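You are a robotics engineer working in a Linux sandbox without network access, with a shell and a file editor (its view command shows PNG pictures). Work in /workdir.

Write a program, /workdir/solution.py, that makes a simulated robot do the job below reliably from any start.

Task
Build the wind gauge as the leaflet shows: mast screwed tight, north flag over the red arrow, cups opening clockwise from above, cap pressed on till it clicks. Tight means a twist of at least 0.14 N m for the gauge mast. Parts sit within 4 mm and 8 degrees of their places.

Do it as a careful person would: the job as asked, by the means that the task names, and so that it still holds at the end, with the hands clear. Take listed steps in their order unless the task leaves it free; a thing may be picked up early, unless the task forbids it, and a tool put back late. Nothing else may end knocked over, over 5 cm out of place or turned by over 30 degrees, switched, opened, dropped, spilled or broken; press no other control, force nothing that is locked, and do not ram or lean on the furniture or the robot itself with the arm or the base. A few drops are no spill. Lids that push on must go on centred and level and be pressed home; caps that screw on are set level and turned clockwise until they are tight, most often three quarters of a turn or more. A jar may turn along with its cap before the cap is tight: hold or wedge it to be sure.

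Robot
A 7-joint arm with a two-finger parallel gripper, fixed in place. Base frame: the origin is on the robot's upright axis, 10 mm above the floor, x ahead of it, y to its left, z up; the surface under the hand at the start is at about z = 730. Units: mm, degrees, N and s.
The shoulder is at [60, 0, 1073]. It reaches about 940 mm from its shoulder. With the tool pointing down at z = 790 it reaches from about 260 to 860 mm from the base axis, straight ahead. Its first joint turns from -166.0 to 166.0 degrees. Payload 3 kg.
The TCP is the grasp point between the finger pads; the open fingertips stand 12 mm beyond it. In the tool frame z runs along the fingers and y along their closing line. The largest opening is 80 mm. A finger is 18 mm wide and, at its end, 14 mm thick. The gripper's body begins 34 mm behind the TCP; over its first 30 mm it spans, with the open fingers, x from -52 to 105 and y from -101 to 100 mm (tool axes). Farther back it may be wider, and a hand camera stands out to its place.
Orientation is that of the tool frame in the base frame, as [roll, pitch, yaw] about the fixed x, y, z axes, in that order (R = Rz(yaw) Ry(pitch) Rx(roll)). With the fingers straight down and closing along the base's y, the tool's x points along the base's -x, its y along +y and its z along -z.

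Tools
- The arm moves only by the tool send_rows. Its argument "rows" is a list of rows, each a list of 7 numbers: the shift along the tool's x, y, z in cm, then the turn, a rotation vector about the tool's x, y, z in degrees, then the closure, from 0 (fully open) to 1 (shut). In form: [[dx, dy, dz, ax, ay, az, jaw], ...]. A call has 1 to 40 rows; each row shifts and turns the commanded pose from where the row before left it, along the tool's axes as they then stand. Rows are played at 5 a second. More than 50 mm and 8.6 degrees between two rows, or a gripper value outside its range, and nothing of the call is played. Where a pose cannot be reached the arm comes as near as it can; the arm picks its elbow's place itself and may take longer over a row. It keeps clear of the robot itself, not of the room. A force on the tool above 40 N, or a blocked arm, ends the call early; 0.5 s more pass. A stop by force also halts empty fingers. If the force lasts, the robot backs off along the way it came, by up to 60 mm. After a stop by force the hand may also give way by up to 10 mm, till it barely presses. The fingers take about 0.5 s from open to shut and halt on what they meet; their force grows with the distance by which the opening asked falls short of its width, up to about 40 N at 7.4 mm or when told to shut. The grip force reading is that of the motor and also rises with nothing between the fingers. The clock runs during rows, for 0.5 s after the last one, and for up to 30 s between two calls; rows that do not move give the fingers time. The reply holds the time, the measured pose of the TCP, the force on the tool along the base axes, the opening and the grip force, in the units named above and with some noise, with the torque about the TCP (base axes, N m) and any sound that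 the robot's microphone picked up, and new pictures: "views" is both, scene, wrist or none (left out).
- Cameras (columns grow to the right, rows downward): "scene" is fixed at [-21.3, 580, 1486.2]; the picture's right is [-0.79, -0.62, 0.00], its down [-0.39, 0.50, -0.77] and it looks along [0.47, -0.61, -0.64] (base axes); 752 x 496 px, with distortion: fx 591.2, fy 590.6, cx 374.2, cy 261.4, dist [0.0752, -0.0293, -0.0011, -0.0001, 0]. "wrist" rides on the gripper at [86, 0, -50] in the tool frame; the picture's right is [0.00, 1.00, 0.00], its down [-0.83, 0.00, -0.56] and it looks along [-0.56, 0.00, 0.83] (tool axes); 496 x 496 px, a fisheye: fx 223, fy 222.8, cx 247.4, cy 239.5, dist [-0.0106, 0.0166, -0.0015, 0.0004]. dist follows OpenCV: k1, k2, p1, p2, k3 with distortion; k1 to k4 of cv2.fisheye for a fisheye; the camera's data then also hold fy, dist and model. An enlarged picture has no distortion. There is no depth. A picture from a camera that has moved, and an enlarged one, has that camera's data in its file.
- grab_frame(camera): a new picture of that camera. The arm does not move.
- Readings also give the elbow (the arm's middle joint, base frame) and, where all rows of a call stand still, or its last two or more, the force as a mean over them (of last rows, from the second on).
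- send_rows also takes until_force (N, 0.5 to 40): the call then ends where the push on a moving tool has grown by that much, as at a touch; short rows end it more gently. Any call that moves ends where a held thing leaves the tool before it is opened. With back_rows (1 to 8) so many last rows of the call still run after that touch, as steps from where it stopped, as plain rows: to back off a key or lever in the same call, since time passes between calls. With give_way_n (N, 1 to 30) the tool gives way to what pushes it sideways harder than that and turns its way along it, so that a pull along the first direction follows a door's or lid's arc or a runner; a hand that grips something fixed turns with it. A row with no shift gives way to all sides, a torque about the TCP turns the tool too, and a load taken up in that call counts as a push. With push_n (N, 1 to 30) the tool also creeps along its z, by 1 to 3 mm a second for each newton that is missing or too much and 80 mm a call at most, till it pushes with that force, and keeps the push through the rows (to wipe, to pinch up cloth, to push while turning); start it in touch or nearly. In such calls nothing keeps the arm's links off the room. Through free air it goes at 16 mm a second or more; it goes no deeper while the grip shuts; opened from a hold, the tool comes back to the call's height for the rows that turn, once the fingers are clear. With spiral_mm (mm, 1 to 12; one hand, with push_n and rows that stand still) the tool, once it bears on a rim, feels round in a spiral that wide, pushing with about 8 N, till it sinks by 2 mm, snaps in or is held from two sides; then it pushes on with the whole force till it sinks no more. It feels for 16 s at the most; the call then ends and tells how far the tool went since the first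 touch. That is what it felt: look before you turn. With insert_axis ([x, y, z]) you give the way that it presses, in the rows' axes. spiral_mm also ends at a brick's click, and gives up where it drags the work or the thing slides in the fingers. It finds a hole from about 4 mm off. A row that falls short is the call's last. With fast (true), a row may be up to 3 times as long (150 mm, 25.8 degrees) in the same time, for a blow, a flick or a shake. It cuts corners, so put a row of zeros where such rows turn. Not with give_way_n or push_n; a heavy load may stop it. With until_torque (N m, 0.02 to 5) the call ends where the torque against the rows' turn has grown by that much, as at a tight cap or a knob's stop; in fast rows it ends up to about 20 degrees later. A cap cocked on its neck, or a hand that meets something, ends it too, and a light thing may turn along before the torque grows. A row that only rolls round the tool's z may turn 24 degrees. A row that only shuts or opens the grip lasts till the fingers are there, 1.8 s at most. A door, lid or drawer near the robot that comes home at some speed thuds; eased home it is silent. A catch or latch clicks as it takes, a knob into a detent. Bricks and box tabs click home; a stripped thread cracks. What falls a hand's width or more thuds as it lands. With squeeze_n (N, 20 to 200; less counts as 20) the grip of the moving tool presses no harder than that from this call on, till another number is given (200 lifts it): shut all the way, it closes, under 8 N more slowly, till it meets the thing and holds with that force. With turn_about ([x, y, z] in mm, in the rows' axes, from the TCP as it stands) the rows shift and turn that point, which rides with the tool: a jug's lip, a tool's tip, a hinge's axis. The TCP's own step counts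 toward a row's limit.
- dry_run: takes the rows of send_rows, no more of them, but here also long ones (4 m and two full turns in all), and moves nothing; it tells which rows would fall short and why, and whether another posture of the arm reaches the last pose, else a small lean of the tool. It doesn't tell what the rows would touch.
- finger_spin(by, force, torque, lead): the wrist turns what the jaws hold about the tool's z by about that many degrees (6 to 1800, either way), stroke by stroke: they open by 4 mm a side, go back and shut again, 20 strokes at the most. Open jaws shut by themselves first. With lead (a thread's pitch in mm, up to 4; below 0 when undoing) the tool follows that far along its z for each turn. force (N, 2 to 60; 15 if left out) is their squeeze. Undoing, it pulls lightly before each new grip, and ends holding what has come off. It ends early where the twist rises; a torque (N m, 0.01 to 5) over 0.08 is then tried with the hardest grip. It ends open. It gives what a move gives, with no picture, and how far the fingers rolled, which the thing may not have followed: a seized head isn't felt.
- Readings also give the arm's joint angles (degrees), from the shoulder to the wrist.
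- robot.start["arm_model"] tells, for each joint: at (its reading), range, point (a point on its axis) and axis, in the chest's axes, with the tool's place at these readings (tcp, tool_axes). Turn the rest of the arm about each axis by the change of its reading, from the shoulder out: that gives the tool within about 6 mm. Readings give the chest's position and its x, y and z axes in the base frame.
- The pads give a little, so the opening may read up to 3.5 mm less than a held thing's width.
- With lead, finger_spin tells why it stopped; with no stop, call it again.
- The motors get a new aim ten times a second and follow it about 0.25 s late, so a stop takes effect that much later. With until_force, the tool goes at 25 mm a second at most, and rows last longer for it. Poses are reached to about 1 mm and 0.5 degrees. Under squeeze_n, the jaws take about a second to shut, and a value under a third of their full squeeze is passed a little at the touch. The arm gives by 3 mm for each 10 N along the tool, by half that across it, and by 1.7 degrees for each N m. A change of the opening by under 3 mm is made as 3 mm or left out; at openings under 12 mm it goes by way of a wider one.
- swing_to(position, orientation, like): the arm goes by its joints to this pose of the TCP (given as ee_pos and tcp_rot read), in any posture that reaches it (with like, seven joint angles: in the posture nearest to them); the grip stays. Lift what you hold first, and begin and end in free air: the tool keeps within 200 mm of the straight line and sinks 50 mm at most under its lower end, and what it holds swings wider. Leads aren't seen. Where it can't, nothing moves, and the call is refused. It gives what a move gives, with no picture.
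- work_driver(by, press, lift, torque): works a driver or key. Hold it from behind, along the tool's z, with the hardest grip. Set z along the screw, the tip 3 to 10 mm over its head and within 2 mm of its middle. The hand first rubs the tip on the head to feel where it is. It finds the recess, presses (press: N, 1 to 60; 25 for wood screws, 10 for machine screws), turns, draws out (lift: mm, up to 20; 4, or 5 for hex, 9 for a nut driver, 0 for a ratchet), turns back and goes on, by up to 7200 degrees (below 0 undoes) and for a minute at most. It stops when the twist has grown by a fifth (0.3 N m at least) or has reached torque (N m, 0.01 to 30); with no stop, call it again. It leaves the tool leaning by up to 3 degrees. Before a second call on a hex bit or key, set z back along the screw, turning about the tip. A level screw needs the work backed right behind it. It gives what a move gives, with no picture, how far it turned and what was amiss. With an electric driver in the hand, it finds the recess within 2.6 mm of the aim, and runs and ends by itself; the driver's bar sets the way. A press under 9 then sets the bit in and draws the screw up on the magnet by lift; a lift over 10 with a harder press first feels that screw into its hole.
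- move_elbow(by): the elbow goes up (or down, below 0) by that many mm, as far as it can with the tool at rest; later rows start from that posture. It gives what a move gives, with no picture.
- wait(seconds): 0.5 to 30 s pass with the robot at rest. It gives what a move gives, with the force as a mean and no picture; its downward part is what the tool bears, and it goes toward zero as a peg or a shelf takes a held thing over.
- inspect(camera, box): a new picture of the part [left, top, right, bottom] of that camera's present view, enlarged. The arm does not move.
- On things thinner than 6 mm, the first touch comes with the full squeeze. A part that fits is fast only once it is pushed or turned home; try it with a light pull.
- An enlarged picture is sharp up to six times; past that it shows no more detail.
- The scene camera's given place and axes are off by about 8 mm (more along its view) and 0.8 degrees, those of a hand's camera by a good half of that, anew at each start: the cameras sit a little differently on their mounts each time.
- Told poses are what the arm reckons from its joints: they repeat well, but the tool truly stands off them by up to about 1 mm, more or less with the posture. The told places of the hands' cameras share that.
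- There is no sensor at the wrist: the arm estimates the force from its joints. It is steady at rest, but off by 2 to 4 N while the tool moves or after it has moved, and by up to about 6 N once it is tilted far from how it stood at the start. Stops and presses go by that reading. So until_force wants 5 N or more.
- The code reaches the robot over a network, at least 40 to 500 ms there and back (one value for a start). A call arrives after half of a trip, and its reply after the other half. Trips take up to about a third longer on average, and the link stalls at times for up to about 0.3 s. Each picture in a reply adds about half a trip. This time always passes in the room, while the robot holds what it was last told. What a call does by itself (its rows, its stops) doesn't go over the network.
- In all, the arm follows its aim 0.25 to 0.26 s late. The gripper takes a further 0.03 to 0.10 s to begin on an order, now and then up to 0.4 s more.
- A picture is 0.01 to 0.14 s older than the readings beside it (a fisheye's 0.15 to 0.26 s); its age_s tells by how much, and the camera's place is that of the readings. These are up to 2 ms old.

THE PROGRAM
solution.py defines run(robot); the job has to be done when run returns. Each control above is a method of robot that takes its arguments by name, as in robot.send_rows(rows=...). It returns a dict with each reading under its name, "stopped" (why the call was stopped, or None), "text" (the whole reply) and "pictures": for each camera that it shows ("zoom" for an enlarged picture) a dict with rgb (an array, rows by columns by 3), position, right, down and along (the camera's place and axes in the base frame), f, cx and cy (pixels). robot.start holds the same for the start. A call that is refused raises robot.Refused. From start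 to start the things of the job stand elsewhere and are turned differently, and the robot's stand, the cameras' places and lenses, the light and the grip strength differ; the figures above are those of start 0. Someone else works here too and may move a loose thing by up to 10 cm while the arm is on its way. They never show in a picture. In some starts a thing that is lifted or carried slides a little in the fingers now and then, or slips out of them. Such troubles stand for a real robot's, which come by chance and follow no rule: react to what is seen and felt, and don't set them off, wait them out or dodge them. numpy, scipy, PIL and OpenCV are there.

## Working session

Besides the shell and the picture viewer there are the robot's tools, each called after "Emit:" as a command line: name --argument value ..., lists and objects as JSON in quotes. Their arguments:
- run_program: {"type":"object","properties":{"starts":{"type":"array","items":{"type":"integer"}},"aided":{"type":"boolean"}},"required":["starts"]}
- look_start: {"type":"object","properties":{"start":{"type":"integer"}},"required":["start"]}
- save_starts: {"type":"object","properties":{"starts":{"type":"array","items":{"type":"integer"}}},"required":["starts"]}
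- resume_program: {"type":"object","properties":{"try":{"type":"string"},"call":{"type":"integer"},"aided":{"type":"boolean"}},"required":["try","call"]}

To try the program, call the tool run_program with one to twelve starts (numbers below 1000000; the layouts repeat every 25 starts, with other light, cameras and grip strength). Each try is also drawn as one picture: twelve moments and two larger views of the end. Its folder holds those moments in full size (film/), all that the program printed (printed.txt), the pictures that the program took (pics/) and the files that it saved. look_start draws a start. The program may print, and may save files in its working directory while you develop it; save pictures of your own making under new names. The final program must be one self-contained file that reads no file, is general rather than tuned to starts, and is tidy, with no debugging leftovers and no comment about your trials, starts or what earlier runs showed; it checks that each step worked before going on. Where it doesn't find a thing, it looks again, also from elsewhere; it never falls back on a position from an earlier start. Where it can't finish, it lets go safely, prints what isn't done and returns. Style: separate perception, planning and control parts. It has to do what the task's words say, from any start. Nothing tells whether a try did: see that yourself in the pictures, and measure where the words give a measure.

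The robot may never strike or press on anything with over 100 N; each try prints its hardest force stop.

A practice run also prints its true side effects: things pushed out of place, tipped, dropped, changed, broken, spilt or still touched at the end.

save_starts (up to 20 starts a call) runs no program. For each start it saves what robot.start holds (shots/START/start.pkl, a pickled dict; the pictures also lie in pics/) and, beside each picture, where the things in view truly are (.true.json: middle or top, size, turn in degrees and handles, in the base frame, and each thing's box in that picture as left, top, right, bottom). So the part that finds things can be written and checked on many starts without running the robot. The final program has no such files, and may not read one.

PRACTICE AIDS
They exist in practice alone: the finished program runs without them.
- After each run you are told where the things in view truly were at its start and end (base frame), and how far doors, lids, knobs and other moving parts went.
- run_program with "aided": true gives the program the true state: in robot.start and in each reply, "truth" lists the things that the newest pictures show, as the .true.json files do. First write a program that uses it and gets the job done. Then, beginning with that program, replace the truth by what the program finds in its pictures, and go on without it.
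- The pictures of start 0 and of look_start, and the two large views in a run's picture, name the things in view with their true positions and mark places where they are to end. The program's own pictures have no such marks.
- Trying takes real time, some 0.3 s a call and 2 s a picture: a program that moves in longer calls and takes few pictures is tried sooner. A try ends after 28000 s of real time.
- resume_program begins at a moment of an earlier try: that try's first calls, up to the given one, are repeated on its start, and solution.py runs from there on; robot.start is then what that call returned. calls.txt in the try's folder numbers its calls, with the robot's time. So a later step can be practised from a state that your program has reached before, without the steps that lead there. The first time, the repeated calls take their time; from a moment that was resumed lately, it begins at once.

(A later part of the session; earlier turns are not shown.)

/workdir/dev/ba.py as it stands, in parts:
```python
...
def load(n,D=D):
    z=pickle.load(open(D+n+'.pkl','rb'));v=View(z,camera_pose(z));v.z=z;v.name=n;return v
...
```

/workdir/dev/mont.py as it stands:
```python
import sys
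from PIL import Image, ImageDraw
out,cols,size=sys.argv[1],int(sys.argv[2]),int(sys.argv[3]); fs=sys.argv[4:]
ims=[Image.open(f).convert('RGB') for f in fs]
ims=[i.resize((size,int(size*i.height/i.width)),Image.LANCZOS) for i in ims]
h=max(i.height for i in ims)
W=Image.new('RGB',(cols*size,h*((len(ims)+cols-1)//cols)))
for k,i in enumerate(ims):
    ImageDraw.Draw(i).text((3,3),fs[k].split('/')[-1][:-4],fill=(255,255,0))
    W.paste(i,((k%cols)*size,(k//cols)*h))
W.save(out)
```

Emit:
run_program --starts '[14]' --aided true

```text
start 14: the program ran to its end; ended at 44 s after 41 calls; force stops 0; side effects: none; picture: runs/008_start14/film.png
truly, at the start (base frame, mm): compass cross middle [184.0, 661.0, 759.0], turned 29.0 degrees; north flag middle [834.0, 104.0, 756.0], turned 101.0 degrees; east flag middle [721.0, 451.0, 749.0], turned -42.0 degrees; south flag middle [728.0, 281.0, 758.0], turned -152.0 degrees; west flag middle [799.0, 256.0, 758.0], turned 35.0 degrees; brass bearing middle [458.0, 199.0, 757.0], turned -87.0 degrees; vane boom middle [148.0, 463.0, 761.0], turned -61.0 degrees; spacer sleeve middle [479.0, 309.0, 781.0], turned 129.0 degrees; three-armed rotor middle [396.0, 549.0, 761.0], turned -38.0 degrees; vane tail middle [603.0, 153.0, 784.0], turned -38.0 degrees; vane pointer middle [690.0, 83.0, 781.0], turned -38.0 degrees; wind cup middle [694.0, 355.0, 763.0], turned -108.0 degrees; wind cup middle [811.0, 283.0, 767.0], turned 62.0 degrees; wind cup middle [911.0, 261.0, 770.0], turned 1.0 degrees; gauge mast middle [495.0, 232.0, 834.0], turned -38.0 degrees; mast cap middle [310.0, 338.0, 762.0], turned -86.0 degrees
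truly, at the end (base frame, mm): compass cross middle [184.0, 661.0, 759.0], turned 29.0 degrees; north flag middle [834.0, 104.0, 756.0], turned 101.0 degrees; east flag middle [721.0, 451.0, 749.0], turned -42.0 degrees; south flag middle [728.0, 281.0, 758.0], turned -152.0 degrees; west flag middle [799.0, 256.0, 758.0], turned 35.0 degrees; brass bearing middle [458.0, 199.0, 757.0], turned -87.0 degrees; vane boom middle [148.0, 463.0, 761.0], turned -61.0 degrees; spacer sleeve middle [479.0, 309.0, 781.0], turned 129.0 degrees; three-armed rotor middle [396.0, 549.0, 761.0], turned -38.0 degrees; vane tail middle [603.0, 153.0, 784.0], turned -38.0 degrees; vane pointer middle [690.0, 83.0, 781.0], turned -38.0 degrees; wind cup middle [694.0, 355.0, 763.0], turned -108.0 degrees; wind cup middle [811.0, 283.0, 767.0], turned 62.0 degrees; wind cup middle [911.0, 261.0, 770.0], turned 1.0 degrees; gauge mast middle [495.0, 232.0, 834.0], turned -38.0 degrees; mast cap middle [310.0, 338.0, 762.0], turned -86.0 degrees
no ik
```

```bash
cd /workdir/runs/008*; python3 - <<'EOF'
import pickle,cv2
d=pickle.load(open('data.pkl','rb'))
for k,z in d.items():
    if k[:3] in('sur','sce'): cv2.imwrite(k+'.png',z['rgb'][::-1,::-1,::-1]);print(k,z['box'],z['f'],z['cx'],z['cy'],end='; ')
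EOF
python3 ../../dev/mont.py ../../pics/a.png 4 400 sur0?1.png sur1?1.png sur0?0.png sur1?0.png sur2?1.png sur3?1.png sur2?0.png sur3?0.png
```

```text
sur000 [222, 69, 358, 202] 545.6 96.2 588.9; sur001 [225, 187, 344, 307] 836.9 90.8 215.0; sur010 [103, 74, 234, 203] 515.5 516.8 581.1; sur011 [121, 188, 237, 306] 807.1 533.5 214.6; sur110 [235, 15, 370, 143] 222.3 19.0 476.6; sur111 [234, 130, 363, 259] 712.3 46.6 426.2; sur120 [112, 18, 245, 144] 232.5 498.5 498.5; sur121 [120, 131, 247, 259] 699.5 497.0 425.0; sur220 [246, 83, 379, 214] 562.7 14.4 560.4; sur221 [246, 198, 361, 314] 838.6 5.2 173.9; sur230 [124, 82, 258, 214] 570.2 451.3 561.6; sur231 [141, 198, 258, 315] 839.4 454.2 172.4; scene0 [146, 235, 391, 478] 1406.5 591.2 54.1; scene1 [245, 167, 449, 370] 1677.1 442.3 231.1; scene2 [315, 116, 492, 294] 1915.4 294.2 405.7; Traceback (most recent call last):
  File "/workdir/runs/008_start14/../../dev/mont.py", line 4, in <module>
    ims=[Image.open(f).convert('RGB') for f in fs]
         ~~~~~~~~~~^^^
    fp = builtins.open(filename, "rb")
FileNotFoundError: [Errno 2] No such file or directory: 'sur3?1.png'
```

View /workdir/pics/a.png

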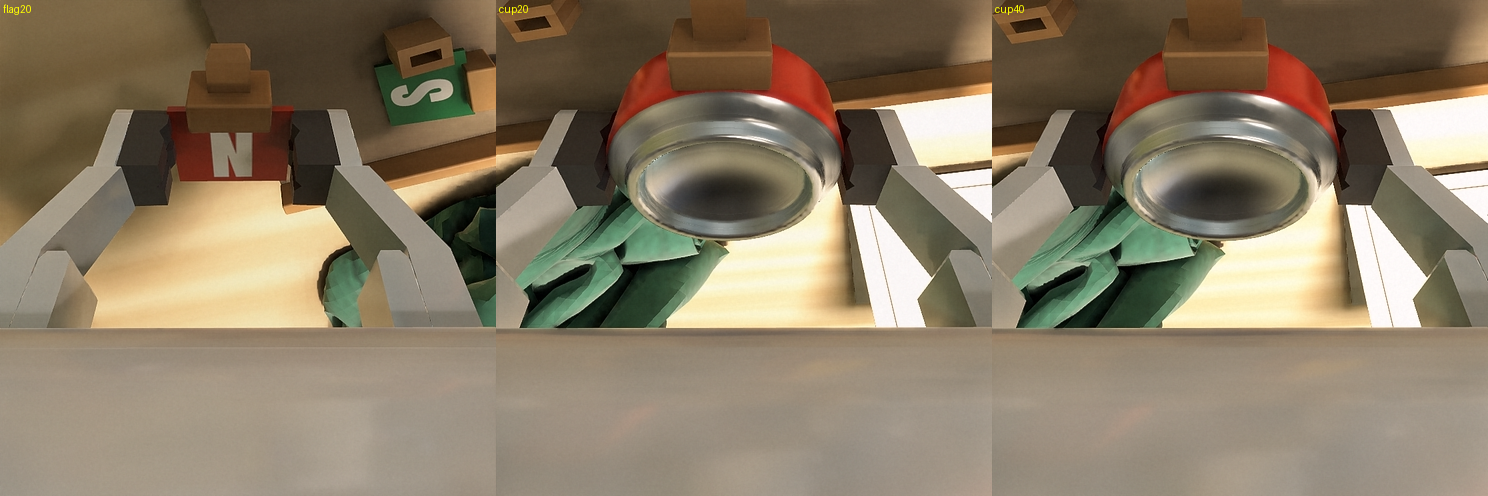

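```bash
cd /workdir && ls -la . src dev runs && cat src/10_geometry.py
```

```text
.:
total 68
drwxr-xr-x  9 agent agent  4096 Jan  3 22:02 .
drwxr-xr-x 22 root  root   4096 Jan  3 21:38 ..
drwxr-xr-x  2 agent agent  4096 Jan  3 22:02 __pycache__
drwxr-xr-x  2 agent agent  4096 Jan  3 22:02 dev
drwxr-xr-x  2 agent agent  4096 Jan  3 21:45 pics
drwxr-xr-x  8 agent agent  4096 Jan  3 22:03 runs
drwxr-xr-x 27 agent agent  4096 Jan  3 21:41 shots
-rw-r--r--  1 agent agent 27285 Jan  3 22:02 solution.py
drwxr-xr-x  2 agent agent  4096 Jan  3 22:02 src
drwxr-xr-x  3 agent agent  4096 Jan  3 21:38 start0

dev:
total 56
drwxr-xr-x 2 agent agent 4096 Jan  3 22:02 .
drwxr-xr-x 9 agent agent 4096 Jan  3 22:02 ..
-rw-r--r-- 1 agent agent 4395 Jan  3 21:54 ba.py
-rw-r--r-- 1 agent agent 4291 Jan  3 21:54 ba2.py
-rw-r--r-- 1 agent agent 1217 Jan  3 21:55 ba3.py
-rw-r--r-- 1 agent agent 3993 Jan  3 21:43 base0.py
-rwxr-xr-x 1 agent agent  118 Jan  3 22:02 build.sh
-rw-r--r-- 1 agent agent 2269 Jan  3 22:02 collect.py
-rw-r--r-- 1 agent agent 1711 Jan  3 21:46 lay.py
-rw-r--r-- 1 agent agent  492 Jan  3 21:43 mont.py
-rw-r--r-- 1 agent agent 4278 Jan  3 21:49 tri.py

runs:
total 32
drwxr-xr-x 8 agent agent 4096 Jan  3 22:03 .
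drwxr-xr-x 9 agent agent 4096 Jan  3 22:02 ..
drwxr-xr-x 4 agent agent 4096 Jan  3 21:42 003_start19
drwxr-xr-x 4 agent agent 4096 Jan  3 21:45 004_start11
drwxr-xr-x 4 agent agent 4096 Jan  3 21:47 005_start0
drwxr-xr-x 4 agent agent 4096 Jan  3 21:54 006_start16
drwxr-xr-x 4 agent agent 4096 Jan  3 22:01 007_start16
drwxr-xr-x 4 agent agent 4096 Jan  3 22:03 008_start14

src:
total 44
drwxr-xr-x 2 agent agent 4096 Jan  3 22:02 .
drwxr-xr-x 9 agent agent 4096 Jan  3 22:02 ..
-rw-r--r-- 1 agent agent 8400 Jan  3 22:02 10_geometry.py
-rw-r--r-- 1 agent agent 2850 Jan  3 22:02 20_kit.py
-rw-r--r-- 1 agent agent 8624 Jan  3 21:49 30_views.py
-rw-r--r-- 1 agent agent 5142 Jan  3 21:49 40_arm.py
"""Builds the wind gauge of the leaflet.

The file has five parts: geometry, the kit's shapes, perception, planning and
control; the job at the end puts them together. Poses are 4 x 4 matrices, and
lengths and angles are in mm and degrees.
"""
import itertools
from dataclasses import dataclass, field

import cv2
import numpy as np
from scipy.optimize import least_squares
from scipy.spatial import ConvexHull
from scipy.spatial.transform import Rotation

# =============================================================================
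# Geometry
# =============================================================================

UP = np.array([0.0, 0.0, 1.0])


def unit(v):
    v = np.asarray(v, float)
    return v / np.maximum(np.linalg.norm(v, axis=-1, keepdims=True), 1e-12)


def pose(position=(0, 0, 0), axes=None):
    T = np.eye(4)
    T[:3, 3] = position
    if axes is not None:
        T[:3, :3] = axes
    return T


def shift(x=0.0, y=0.0, z=0.0):
    return pose((x, y, z))


def turn(axis, degrees):
    i, j = {"x": (1, 2), "y": (2, 0), "z": (0, 1)}[axis]
    c, s = np.cos(np.radians(degrees)), np.sin(np.radians(degrees))
    T = np.eye(4)
    T[i, i], T[i, j], T[j, i], T[j, j] = c, -s, s, c
    return T


def inverse(T):
    return pose(-T[:3, :3].T @ T[:3, 3], T[:3, :3].T)


def apply(T, points):
    return np.asarray(points, float) @ T[:3, :3].T + T[:3, 3]


def from_vector(v):
    """The pose with a shift v[:3] and a rotation vector v[3:]."""
    return pose(v[:3], cv2.Rodrigues(np.radians(np.asarray(v[3:], float)))[0])


def to_vector(T):
    return np.r_[T[:3, 3], Rotation.from_matrix(T[:3, :3]).as_rotvec(degrees=True)]


def gap(A, B):
    """The distance and the angle between two poses."""
    cosine = (np.sum(A[:3, :3] * B[:3, :3]) - 1) / 2
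    return np.linalg.norm(A[:3, 3] - B[:3, 3]), np.degrees(np.arccos(np.clip(cosine, -1, 1)))


def angle_between(a, b):
    return np.degrees(np.arccos(np.clip(unit(a) @ unit(b), -1, 1)))


def heading(v):
    return np.degrees(np.arctan2(v[1], v[0]))


def wrap(angle, period=360.0):
    return (angle + period / 2) % period - period / 2


class Solid:
    """A convex piece of one colour."""

    def __init__(self, corners, paint=None):
        self.corners = np.asarray(corners, float)
        self.paint = paint
        self.hull = ConvexHull(self.corners)
        self.planes = np.unique(self.hull.equations.round(5) + 0.0, axis=0)

    def moved(self, T):
        return Solid(apply(T, self.corners), self.paint)

    def distance(self, points):
        """A lower bound of the distance to each point; below 0 inside."""
        return (self.planes[:, :3] @ points.T + self.planes[:, 3:]).max(axis=0)

    def edges(self):
        """Each edge's two ends and the normals of the two faces that meet in it."""
        hull = self.hull
        for a, neighbours in enumerate(hull.neighbors):
            for k, b in enumerate(neighbours):
                if a < b and hull.equations[a, :3] @ hull.equations[b, :3] < 0.9999:
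                    ends = self.corners[np.delete(hull.simplices[a], k)]
                    yield ends[0], ends[1], hull.equations[a, :3], hull.equations[b, :3]


class Mark:
    """A flat convex patch on a face: a hole's mouth or a print."""

    def __init__(self, corners, normal, paint=None, outlined=True, depth=0.2):
        self.corners = np.asarray(corners, float)
        self.normal = np.asarray(normal, float)
        self.paint = paint
        self.outlined = outlined
        self.depth = depth

    def moved(self, T):
        return Mark(apply(T, self.corners), T[:3, :3] @ self.normal, self.paint, self.outlined, self.depth)

    def covers(self, points):
        rim = self.depth * self.normal
        return Solid(np.r_[self.corners + rim, self.corners - rim]).distance(points) < 0

    def edges(self):
        if self.outlined:
            for a, b in zip(self.corners, np.roll(self.corners, 1, axis=0)):
                yield a, b, self.normal, self.normal


def rectangle(length, width, z, x=0.0):
    return [(x + i * length / 2, j * width / 2, z) for i, j in ((1, 1), (-1, 1), (-1, -1), (1, -1))]


def circle(radius, z, sides=32):
    angles = np.arange(sides) * 2 * np.pi / sides
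    return [(radius * np.cos(a), radius * np.sin(a), z) for a in angles]


def box(xs, ys, zs, paint=None):
    return Solid(list(itertools.product(xs, ys, zs)), paint)


def lathe(profile, paint=None, sides=32):
    """A round solid about z from (radius, z) pairs."""
    return Solid([p for radius, z in profile for p in circle(radius, z, sides)], paint)


def sheet(outline, thickness, paint=None):
    """A plate in the x-z plane."""
    return Solid([(x, y, z) for x, z in outline for y in (-thickness / 2, thickness / 2)], paint)


class Shape:
    """A union of solids, with sample points along its edges and over its skin."""

    def __init__(self, solids, marks=(), spacing=None):
        self.solids, self.marks = list(solids), list(marks)
        self.corners = np.concatenate([s.corners for s in self.solids])
        self.low, self.high = self.corners.min(axis=0), self.corners.max(axis=0)
        self.middle = (self.low + self.high) / 2
        self.radius = np.linalg.norm(self.corners - self.middle, axis=1).max()
        if spacing:
            self._sample_edges(spacing)
            self._sample_skin(spacing)

    def distance(self, points):
        return np.min([s.distance(points) for s in self.solids], axis=0)

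    def hides(self, eye, points):
        """Which points this shape hides from the eye."""
        hidden = np.zeros(len(points), bool)
        rays = (points - eye).T
        for solid in self.solids:
            rate = solid.planes[:, :3] @ rays + 1e-12
            where = -(solid.planes[:, :3] @ eye + solid.planes[:, 3] + 0.05)[:, None] / rate
            enters = np.where(rate < 0, where, 0).max(axis=0)
            leaves = np.where(rate > 0, where, 1).min(axis=0)
            hidden |= enters < np.minimum(leaves, 1)
        return hidden

    def _sample_edges(self, spacing):
        samples = []
        for piece in self.solids + self.marks:
            rows = []
            for a, b, left, right in piece.edges():
                count = max(1, round(np.linalg.norm(b - a) / spacing))
                along = unit(b - a)
                rows += [(a + (b - a) * (k + 0.5) / count, along, left, right) for k in range(count)]
            if rows:
                rows = np.array(rows)
                samples.append(rows[self._shows(piece, rows)] if piece in self.solids else rows)
        self.edge, self.edge_along, self.edge_left, self.edge_right = (
            np.ascontiguousarray(a) for a in np.concatenate(samples).transpose(1, 0, 2))
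        facing = np.sum(self.edge_left * self.edge_right, axis=1)
        self.edge_sharp = (facing < 0.8) | (facing > 0.99999)

    def _shows(self, solid, rows):
        """Which edge samples are neither buried nor flush with a piece of the same colour."""
        point, _, left, right = rows.transpose(1, 0, 2)
        shows = np.ones(len(rows), bool)
        for other in self.solids:
            if other is not solid:
                a, b, c = (other.distance(point + 0.1 * unit(d)) < 0
                           for d in (left - right, right - left, left + right))
                shows &= ~(a & b & c) & ~((a ^ b) & ~c & (other.paint == solid.paint))
        return shows

    def _sample_skin(self, spacing):
        rng = np.random.default_rng(0)
        points, normals, paints = [], [], []
        for solid in self.solids:
            facets = solid.corners[solid.hull.simplices]
            areas = np.linalg.norm(np.cross(facets[:, 1] - facets[:, 0], facets[:, 2] - facets[:, 0]), axis=1) / 2
            chosen = np.searchsorted(np.cumsum(areas), np.arange(0, areas.sum() - 1e-6, spacing ** 2))
            points.append(np.einsum("nk,nkd->nd", rng.dirichlet((1, 1, 1), len(chosen)), facets[chosen]))
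            normals.append(solid.hull.equations[chosen, :3])
            paints += [solid.paint] * len(chosen)
        points, normals, paints = np.concatenate(points), np.concatenate(normals), np.array(paints, object)
        for mark in self.marks:
            paints[mark.covers(points)] = mark.paint
        outside = self.distance(points + 0.1 * normals) > 0
        self.skin, self.skin_normal, self.skin_paint = points[outside], normals[outside], paints[outside]
```

```bash
cd /workdir && cat src/20_kit.py src/30_views.py src/40_arm.py
```

```text
# =============================================================================
# The kit: shapes of the parts, and the ways in which they rest and are held
# =============================================================================
# Heights are counted from the tray, on the mast's axis.

BOSS_TOP, SQUARE_TOP, STUD_TOP = 50.2, 64.0, 74.1
ARM_HEIGHT, HUB_HEIGHT, TENON = 14.0, 18.0, 13.1
MAST_FOOT, MAST_LENGTH = 47.0, 164.4
BEARING_HEIGHT, SLEEVE_HEIGHT, CAP_HEIGHT = 10.0, 58.0, 20.0
CUP_RADIUS, CUP_CENTRE = 29.0, 38.0
X, Y, Z = np.eye(3)


def span(width):
    return -width / 2, width / 2


def base_shape():
    arrow = Mark([(62.15, 0, 14.5), (29.9, 20.1, 14.5), (29.9, -20.1, 14.5)], UP, "red", depth=2.0)
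    return Shape([box(span(129.35), span(129.35), (0.2, 13.4), "slate"),
                  lathe([(15, 13.4), (15, BOSS_TOP)]),
                  box(span(15.6), span(15.6), (BOSS_TOP, SQUARE_TOP)),
                  lathe([(3.95, SQUARE_TOP), (3.95, STUD_TOP - 1.5), (3, STUD_TOP)])], [arrow], 2.0)


def spoke_turns(count):
    return [turn("z", 360 * k / count) for k in range(count)]


def spoked_shape(count, slot_radius, hub, hole, paint):
    """A hub with arms that each end in a slot."""
    arm = box((9, slot_radius + 9), span(12.1), (0, ARM_HEIGHT), paint)
    marks = [Mark(hole(hub.corners[:, 2].max()), UP), Mark(hole(0), -UP)]
    for T in spoke_turns(count):
        marks += [Mark(rectangle(10.45, 4.45, z, slot_radius), normal).moved(T)
                  for z, normal in ((ARM_HEIGHT, UP), (0, -UP))]
    return Shape([hub] + [arm.moved(T) for T in spoke_turns(count)], marks, 2.0)


def spinner_shape(count, slot_radius, paint):
    return spoked_shape(count, slot_radius, lathe([(12, 0), (12, HUB_HEIGHT)], paint), lambda z: circle(4.2, z), paint)


def tube_shape(radius, height, paint, end_paint):
    marks = [Mark(circle(r, z), normal, colour, outlined)
             for z, normal in ((height, UP), (0, -UP))
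             for r, colour, outlined in ((radius, end_paint, False), (4.25, None, True))]
    return Shape([lathe([(radius, 0), (radius, height)], paint)], marks, 1.5)


def footed_shape(*solids):
    """A part on a wooden foot, whose tenon points down from the origin."""
    tenon = Solid(rectangle(10.1, 4, 0) + rectangle(10.1, 4, 3 - TENON) + rectangle(7.7, 1.6, -TENON), "wood")
    return Shape([box(span(19.8), span(11.5), (0, 9.8), "wood"), tenon, *solids], spacing=1.5)


def cup_shape():
    """The cup opens toward -y."""
    T = shift(z=CUP_CENTRE) @ turn("x", -90)
    return footed_shape(lathe([(CUP_RADIUS, -9.6), (CUP_RADIUS, 6.1)], "red", 40).moved(T),
                        lathe([(CUP_RADIUS - 1.2, 6.1), (21.5, 11.6)], None, 40).moved(T),
                        lathe([(CUP_RADIUS - 0.3, -9.7), (CUP_RADIUS - 0.3, -9.0)], None, 40).moved(T))


BASE_SHAPE = base_shape()


# =============================================================================
# Perception: views and the fitting of shapes to their edges
# =============================================================================

def camera_pose(picture):
    return pose(picture["position"], np.c_[picture["right"], picture["down"], picture["along"]])


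def lens_pixels(lens, points):
    """Where points in the camera's frame fall in its whole, distorted picture."""
    x, y, z = np.atleast_2d(points).T
    k = np.r_[lens.get("dist", ()), np.zeros(5)]
    if lens.get("model") == "fisheye":
        r = np.maximum(np.hypot(x, y), 1e-9)
        a = np.arctan2(r, z)
        scale = a * (1 + k[0] * a ** 2 + k[1] * a ** 4 + k[2] * a ** 6 + k[3] * a ** 8) / r
    else:
        z = np.maximum(z, 1.0)
        r2 = np.minimum((x * x + y * y) / z ** 2, 1.0)
        scale = (1 + k[0] * r2 + k[1] * r2 ** 2 + k[4] * r2 ** 3) / z
    return np.c_[x * scale * lens["f"] + lens["cx"], y * scale * lens.get("fy", lens["f"]) + lens["cy"]]


class View:
    """An enlarged picture, which has no distortion, and the pose of its camera."""

    def __init__(self, picture, camera):
        self.rgb = picture["rgb"]
        self.f = picture["f"]
        self.centre = np.array([picture["cx"], picture["cy"]])
        self.size = np.array(self.rgb.shape[1::-1])
        self.told = camera_pose(picture)
        self.camera = camera
        self.blockers = []
        self.tone = cv2.GaussianBlur(np.sqrt(self.rgb.astype(np.float32) + 12) * 16, (0, 0), 0.9)

    @property
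    def eye(self):
        return self.camera[:3, 3]

    def local(self, points):
        return (points - self.eye) @ self.camera[:3, :3]

    def project(self, points):
        local = self.local(np.asarray(points, float))
        return local[..., :2] / np.maximum(local[..., 2:], 1.0) * self.f + self.centre

    def rays(self, pixels):
        flat = (np.asarray(pixels, float) - self.centre) / self.f
        return unit(np.concatenate([flat, np.ones_like(flat[..., :1])], axis=-1) @ self.camera[:3, :3].T)

    def on_level(self, pixels, z):
        rays = self.rays(pixels)
        return self.eye + rays * (z - self.eye[2]) / np.minimum(rays[..., 2:], -1e-3)

    def contains(self, pixels, border=2):
        return np.all((pixels >= border) & (pixels < self.size - 1 - border), axis=-1)

    def pixels_per_mm(self, point):
        return self.f / max(self.local(point)[2], 1.0)

    def hidden(self, points):
        hidden = np.zeros(len(points), bool)
        for shape, T in self.blockers:
            back = inverse(T)
            hidden |= shape.hides(apply(back, self.eye), apply(back, points))
        return hidden


def sample(image, pixels):
    """The image's values between its pixels, for an n x m x 2 array of places."""
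    return cv2.remap(image, pixels.astype(np.float32), None, cv2.INTER_LINEAR, borderMode=cv2.BORDER_REPLICATE)


def visible_edges(shape, T, view):
    """The indices of the shape's edge samples that the view shows."""
    eye = apply(inverse(T), view.eye)
    sight = eye - shape.edge
    left = np.einsum("nd,nd->n", sight, shape.edge_left) > 0
    right = np.einsum("nd,nd->n", sight, shape.edge_right) > 0
    index = np.flatnonzero((left ^ right) | (left & shape.edge_sharp))
    index = index[view.contains(view.project(apply(T, shape.edge[index])))]
    index = index[~shape.hides(eye, shape.edge[index])]
    return index[~view.hidden(apply(T, shape.edge[index]))]


def visible_skin(shape, T, view):
    """The indices of the shape's skin samples that the view shows."""
    eye = apply(inverse(T), view.eye)
    index = np.flatnonzero(np.einsum("nd,nd->n", unit(eye - shape.skin), shape.skin_normal) > 0.25)
    index = index[view.contains(view.project(apply(T, shape.skin[index])))]
    index = index[~shape.hides(eye, shape.skin[index])]
    return index[~view.hidden(apply(T, shape.skin[index]))]


def edge_pixels(shape, T, view, index):
    """The pixels of these edge samples and the unit normals of their edges in the picture."""
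    points = apply(T, shape.edge[index])
    pixels = view.project(points)
    along = unit(view.project(points + 0.1 * shape.edge_along[index] @ T[:3, :3].T) - pixels)
    return pixels, along[:, ::-1] * (1, -1)


@dataclass
class EdgeMatch:
    """Edge samples of a shape and the picture's edges found next to them."""
    view: View
    index: np.ndarray
    points: np.ndarray
    normals: np.ndarray
    targets: np.ndarray
    weights: np.ndarray
    scale: float

    def misses(self, T):
        """How far each sample lies from its edge, in pixels."""
        return np.sum(self.view.project(apply(T, self.points)) * self.normals, axis=1) - self.targets


def match_edges(shape, T, view, reach, index=None):
    """Looks up to reach mm to both sides of each visible edge for a step in colour."""
    index = visible_edges(shape, T, view) if index is None else index
    scale = view.pixels_per_mm(apply(T, shape.middle))
    if len(index) == 0:
        return EdgeMatch(view, index, np.zeros((0, 3)), np.zeros((0, 2)), np.zeros(0), np.zeros(0), scale)
    pixels, normals = edge_pixels(shape, T, view, index)
    span = int(np.clip(np.ceil(reach * scale), 2, 40))
    steps = np.arange(-span - 2, span + 3)
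    line = pixels[:, None] + steps[:, None] * normals[:, None]
    side = 1.5 * (normals[:, ::-1] * (1, -1))[:, None]
    before, middle, after = (sample(view.tone, line + k * side) for k in (-1, 0, 1))
    profile = (before + middle + after) / 3
    across = np.linalg.norm(profile[:, 2:] - profile[:, :-2], axis=2) / 2
    lengthwise = np.linalg.norm(after - before, axis=2)[:, 2:-2] / 3
    low, peak, high = across[:, :-2], across[:, 1:-1], across[:, 2:]
    strength = np.where((peak >= low) & (peak > high), np.maximum(peak - lengthwise - 1.0, 0), 0)
    merit = strength / (strength + 5.0) * np.exp(-0.7 * (steps[2:-2] / span) ** 2)
    row, best = np.arange(len(index)), merit.argmax(axis=1)
    low, peak, high, strength = (a[row, best] for a in (low, peak, high, strength))
    offsets = steps[2:-2][best] + np.clip(0.5 * (high - low) / np.maximum(2 * peak - low - high, 1e-6), -1, 1)
    targets = np.sum(pixels * normals, axis=1) + offsets
    return EdgeMatch(view, index, shape.edge[index], normals, targets, strength / (strength + 2.0), scale)


def edge_support(shape, T, views):
    """The share of the shape's visible edges that the views show at this pose."""
    shares = []
    for view in views:
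        match = match_edges(shape, T, view, 0.7)
        if len(match.index) >= 12:
            width = max(1.0, 0.35 * match.scale)
            shares.append(np.mean(np.minimum(1.5 * match.weights, 1) * np.exp(-0.5 * (match.misses(T) / width) ** 2)))
    return float(np.mean(shares)) if shares else 0.0


FREE = (30, 30, 30, 40, 40, 40)
LEVEL = (30, 30, 30, 0.01, 0.01, 40)


def fit_pose(shape, T, views, reaches=(3, 2, 1.2, 0.7), freedom=FREE, frame=None):
    """Moves the pose until the shape's edges lie on those of the views.

    freedom tells how far the pose may be off along and about the axes of frame,
    which by default are the base's axes through the shape's middle.
    """
    frame = pose(apply(T, shape.middle)) if frame is None else frame
    start = inverse(frame) @ T
    prior = np.diag(1 / np.square(freedom, dtype=float))
    change = np.zeros(6)
    for reach in reaches:
        matches = [m for m in (match_edges(shape, T, view, reach) for view in views) if len(m.index)]
        for narrowing in (0.7, 0.45, 0.3):
            normal, gradient = prior.copy(), prior @ change
            for match in matches:
                misses = match.misses(T)
                slopes = _slopes(match, T, frame, change[:3])
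                width = max(0.7, narrowing * reach * match.scale)
                weights = 0.1 * match.weights / (1 + (misses / width) ** 2) ** 2
                normal += slopes.T @ (slopes * weights[:, None])
                gradient += slopes.T @ (weights * misses)
            change -= np.linalg.solve(normal + np.eye(6) * 2e-3, gradient)
            T = frame @ from_vector(change) @ start
    return T


def _slopes(match, T, frame, pivot):
    """How each miss grows with shifts along and turns about the frame's axes."""
    view, points = match.view, apply(T, match.points)
    local = view.local(points)
    depth = local[:, 2:]
    slope = np.c_[match.normals, -np.sum(match.normals * local[:, :2] / depth, axis=1)] * view.f / depth
    slope = slope @ view.camera[:3, :3].T @ frame[:3, :3]
    return np.c_[slope, np.radians(np.cross(apply(inverse(frame), points) - pivot, slope))]


# =============================================================================
# Planning: the arm's kinematics
# =============================================================================

class Kinematics:
    """Forward and inverse kinematics of the arm, for many postures at once."""

    def __init__(self, start):
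        model = start["arm_model"]
        chest = pose(start["chest position"], np.array(start["chest axes"]).T)
        self.rest = np.array(model["at"], float)
        self.low, self.high = np.array(model["range"], float).T
        self.points = apply(chest, model["point"])
        self.axes = unit(model["axis"]) @ chest[:3, :3].T
        self.tool = chest @ pose(model["tcp"], np.array(model["tool_axes"]).T)
        self.shoulder = self.points[0]
        self._cross = np.array([np.cross(np.eye(3), axis) for axis in self.axes])

    def chain(self, joints):
        """For n postures: each joint's point and axis, and the tool's pose."""
        angles = np.radians(np.atleast_2d(joints) - self.rest)[..., None, None]
        turns = np.eye(3) + np.sin(angles) * self._cross + (1 - np.cos(angles)) * (self._cross @ self._cross)
        count = len(turns)
        R, point = np.broadcast_to(np.eye(3), (count, 3, 3)), np.tile(self.shoulder, (count, 1))
        points, axes = np.empty((count, 7, 3)), np.empty((count, 7, 3))
        links = np.diff(np.r_[self.points, self.tool[None, :3, 3]], axis=0)
        for j in range(7):
            points[:, j], axes[:, j] = point, R @ self.axes[j]
            R = R @ turns[:, j]
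            point = point + R @ links[j]
        tools = np.tile(np.eye(4), (count, 1, 1))
        tools[:, :3, :3], tools[:, :3, 3] = R @ self.tool[:3, :3], point
        return points, axes, tools

    def tool_at(self, joints):
        return self.chain(joints)[2][0]

    def solve(self, targets, seeds, rounds=40):
        """Postures near the seeds that reach the targets, and which of them do."""
        joints = np.array(np.atleast_2d(seeds), float)
        targets = np.broadcast_to(targets, (len(joints), 4, 4))
        low, high = self.low + JOINT_MARGIN, self.high - JOINT_MARGIN
        low[3] = STRAIGHTEST_ELBOW
        reached = np.zeros(len(joints), bool)
        for _ in range(rounds):
            busy = np.flatnonzero(~reached)
            if len(busy) == 0:
                break
            q, goal = joints[busy], targets[busy]
            points, axes, tools = self.chain(q)
            twist = Rotation.from_matrix(goal[:, :3, :3] @ tools[:, :3, :3].transpose(0, 2, 1)).as_rotvec()
            error = np.c_[(goal[:, :3, 3] - tools[:, :3, 3]) / 300, twist]
            size = np.linalg.norm(error, axis=1)
            reached[busy] = size < 1e-3
            J = np.concatenate([np.cross(axes, tools[:, None, :3, 3] - points) / 300, axes], axis=2)
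            push = (J @ error[..., None])[..., 0]
            ease = JOINT_EASE * ~(((q <= low) & (push < 0)) | ((q >= high) & (push > 0)))
            eased = J * ease[..., None]
            damping = (2e-5 + 0.02 * size ** 2)[:, None, None] * np.eye(6)
            step = np.degrees(eased @ np.linalg.solve(J.transpose(0, 2, 1) @ eased + damping, error[..., None]))[..., 0]
            step *= np.minimum(1, 25 / np.maximum(np.abs(step).max(axis=1, keepdims=True), 1e-9))
            joints[busy] = np.clip(q + step, low, high)
        return joints, reached

    def seeds(self, target):
        """Elbow-up postures that face the target, to start the search from."""
        bearing = heading(target[:3, 3] - 200 * target[:3, 2] - self.shoulder)
        seeds = np.array([[bearing - 0.7 * swivel, 25, swivel, 100, 0, 55, 0] for swivel in (0, -35, 35)], float)
        for seed, tool in zip(seeds, self.chain(seeds)[2]):
            swing = np.cross(tool[:3, 2], target[:3, 2])
            aligned = from_vector(np.r_[0, 0, 0, unit(swing) * angle_between(tool[:3, 2], target[:3, 2])]) @ tool
            roll = heading(aligned[:3, :3].T @ target[:3, 0])
            centre = (self.low[6] + self.high[6]) / 2
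            seed[6] = centre + wrap(roll - centre)
        return seeds

    def strain(self, joints):
        """How awkward postures are: near a limit, stretched out, or with the elbow swung aside."""
        joints = np.atleast_2d(joints)
        room = np.minimum(joints - self.low, self.high - joints)
        room[:, 3] = np.minimum(room[:, 3], joints[:, 3] - STRAIGHTEST_ELBOW + 3)
        return np.sum(np.maximum(1 - room / 25, 0) ** 2, axis=1) * 3 + (joints[:, 2] / 70) ** 2 + (joints[:, 4] / 150) ** 2

    def postures(self, targets):
        """For each target the postures that reach it, the easiest first."""
        seeds = np.array([self.seeds(target) for target in targets])
        count = seeds.shape[1]
        joints, reached = self.solve(np.repeat(np.array(targets), count, axis=0), seeds.reshape(-1, 7))
        found = [q[ok] for q, ok in zip(joints.reshape(-1, count, 7), reached.reshape(-1, count))]
        return [q[np.argsort(self.strain(q))] if len(q) else q for q in found]


JOINT_MARGIN = 4.0
STRAIGHTEST_ELBOW = 34.0
JOINT_EASE = np.array([1, 1, 0.4, 1, 1, 1, 1.5])
```

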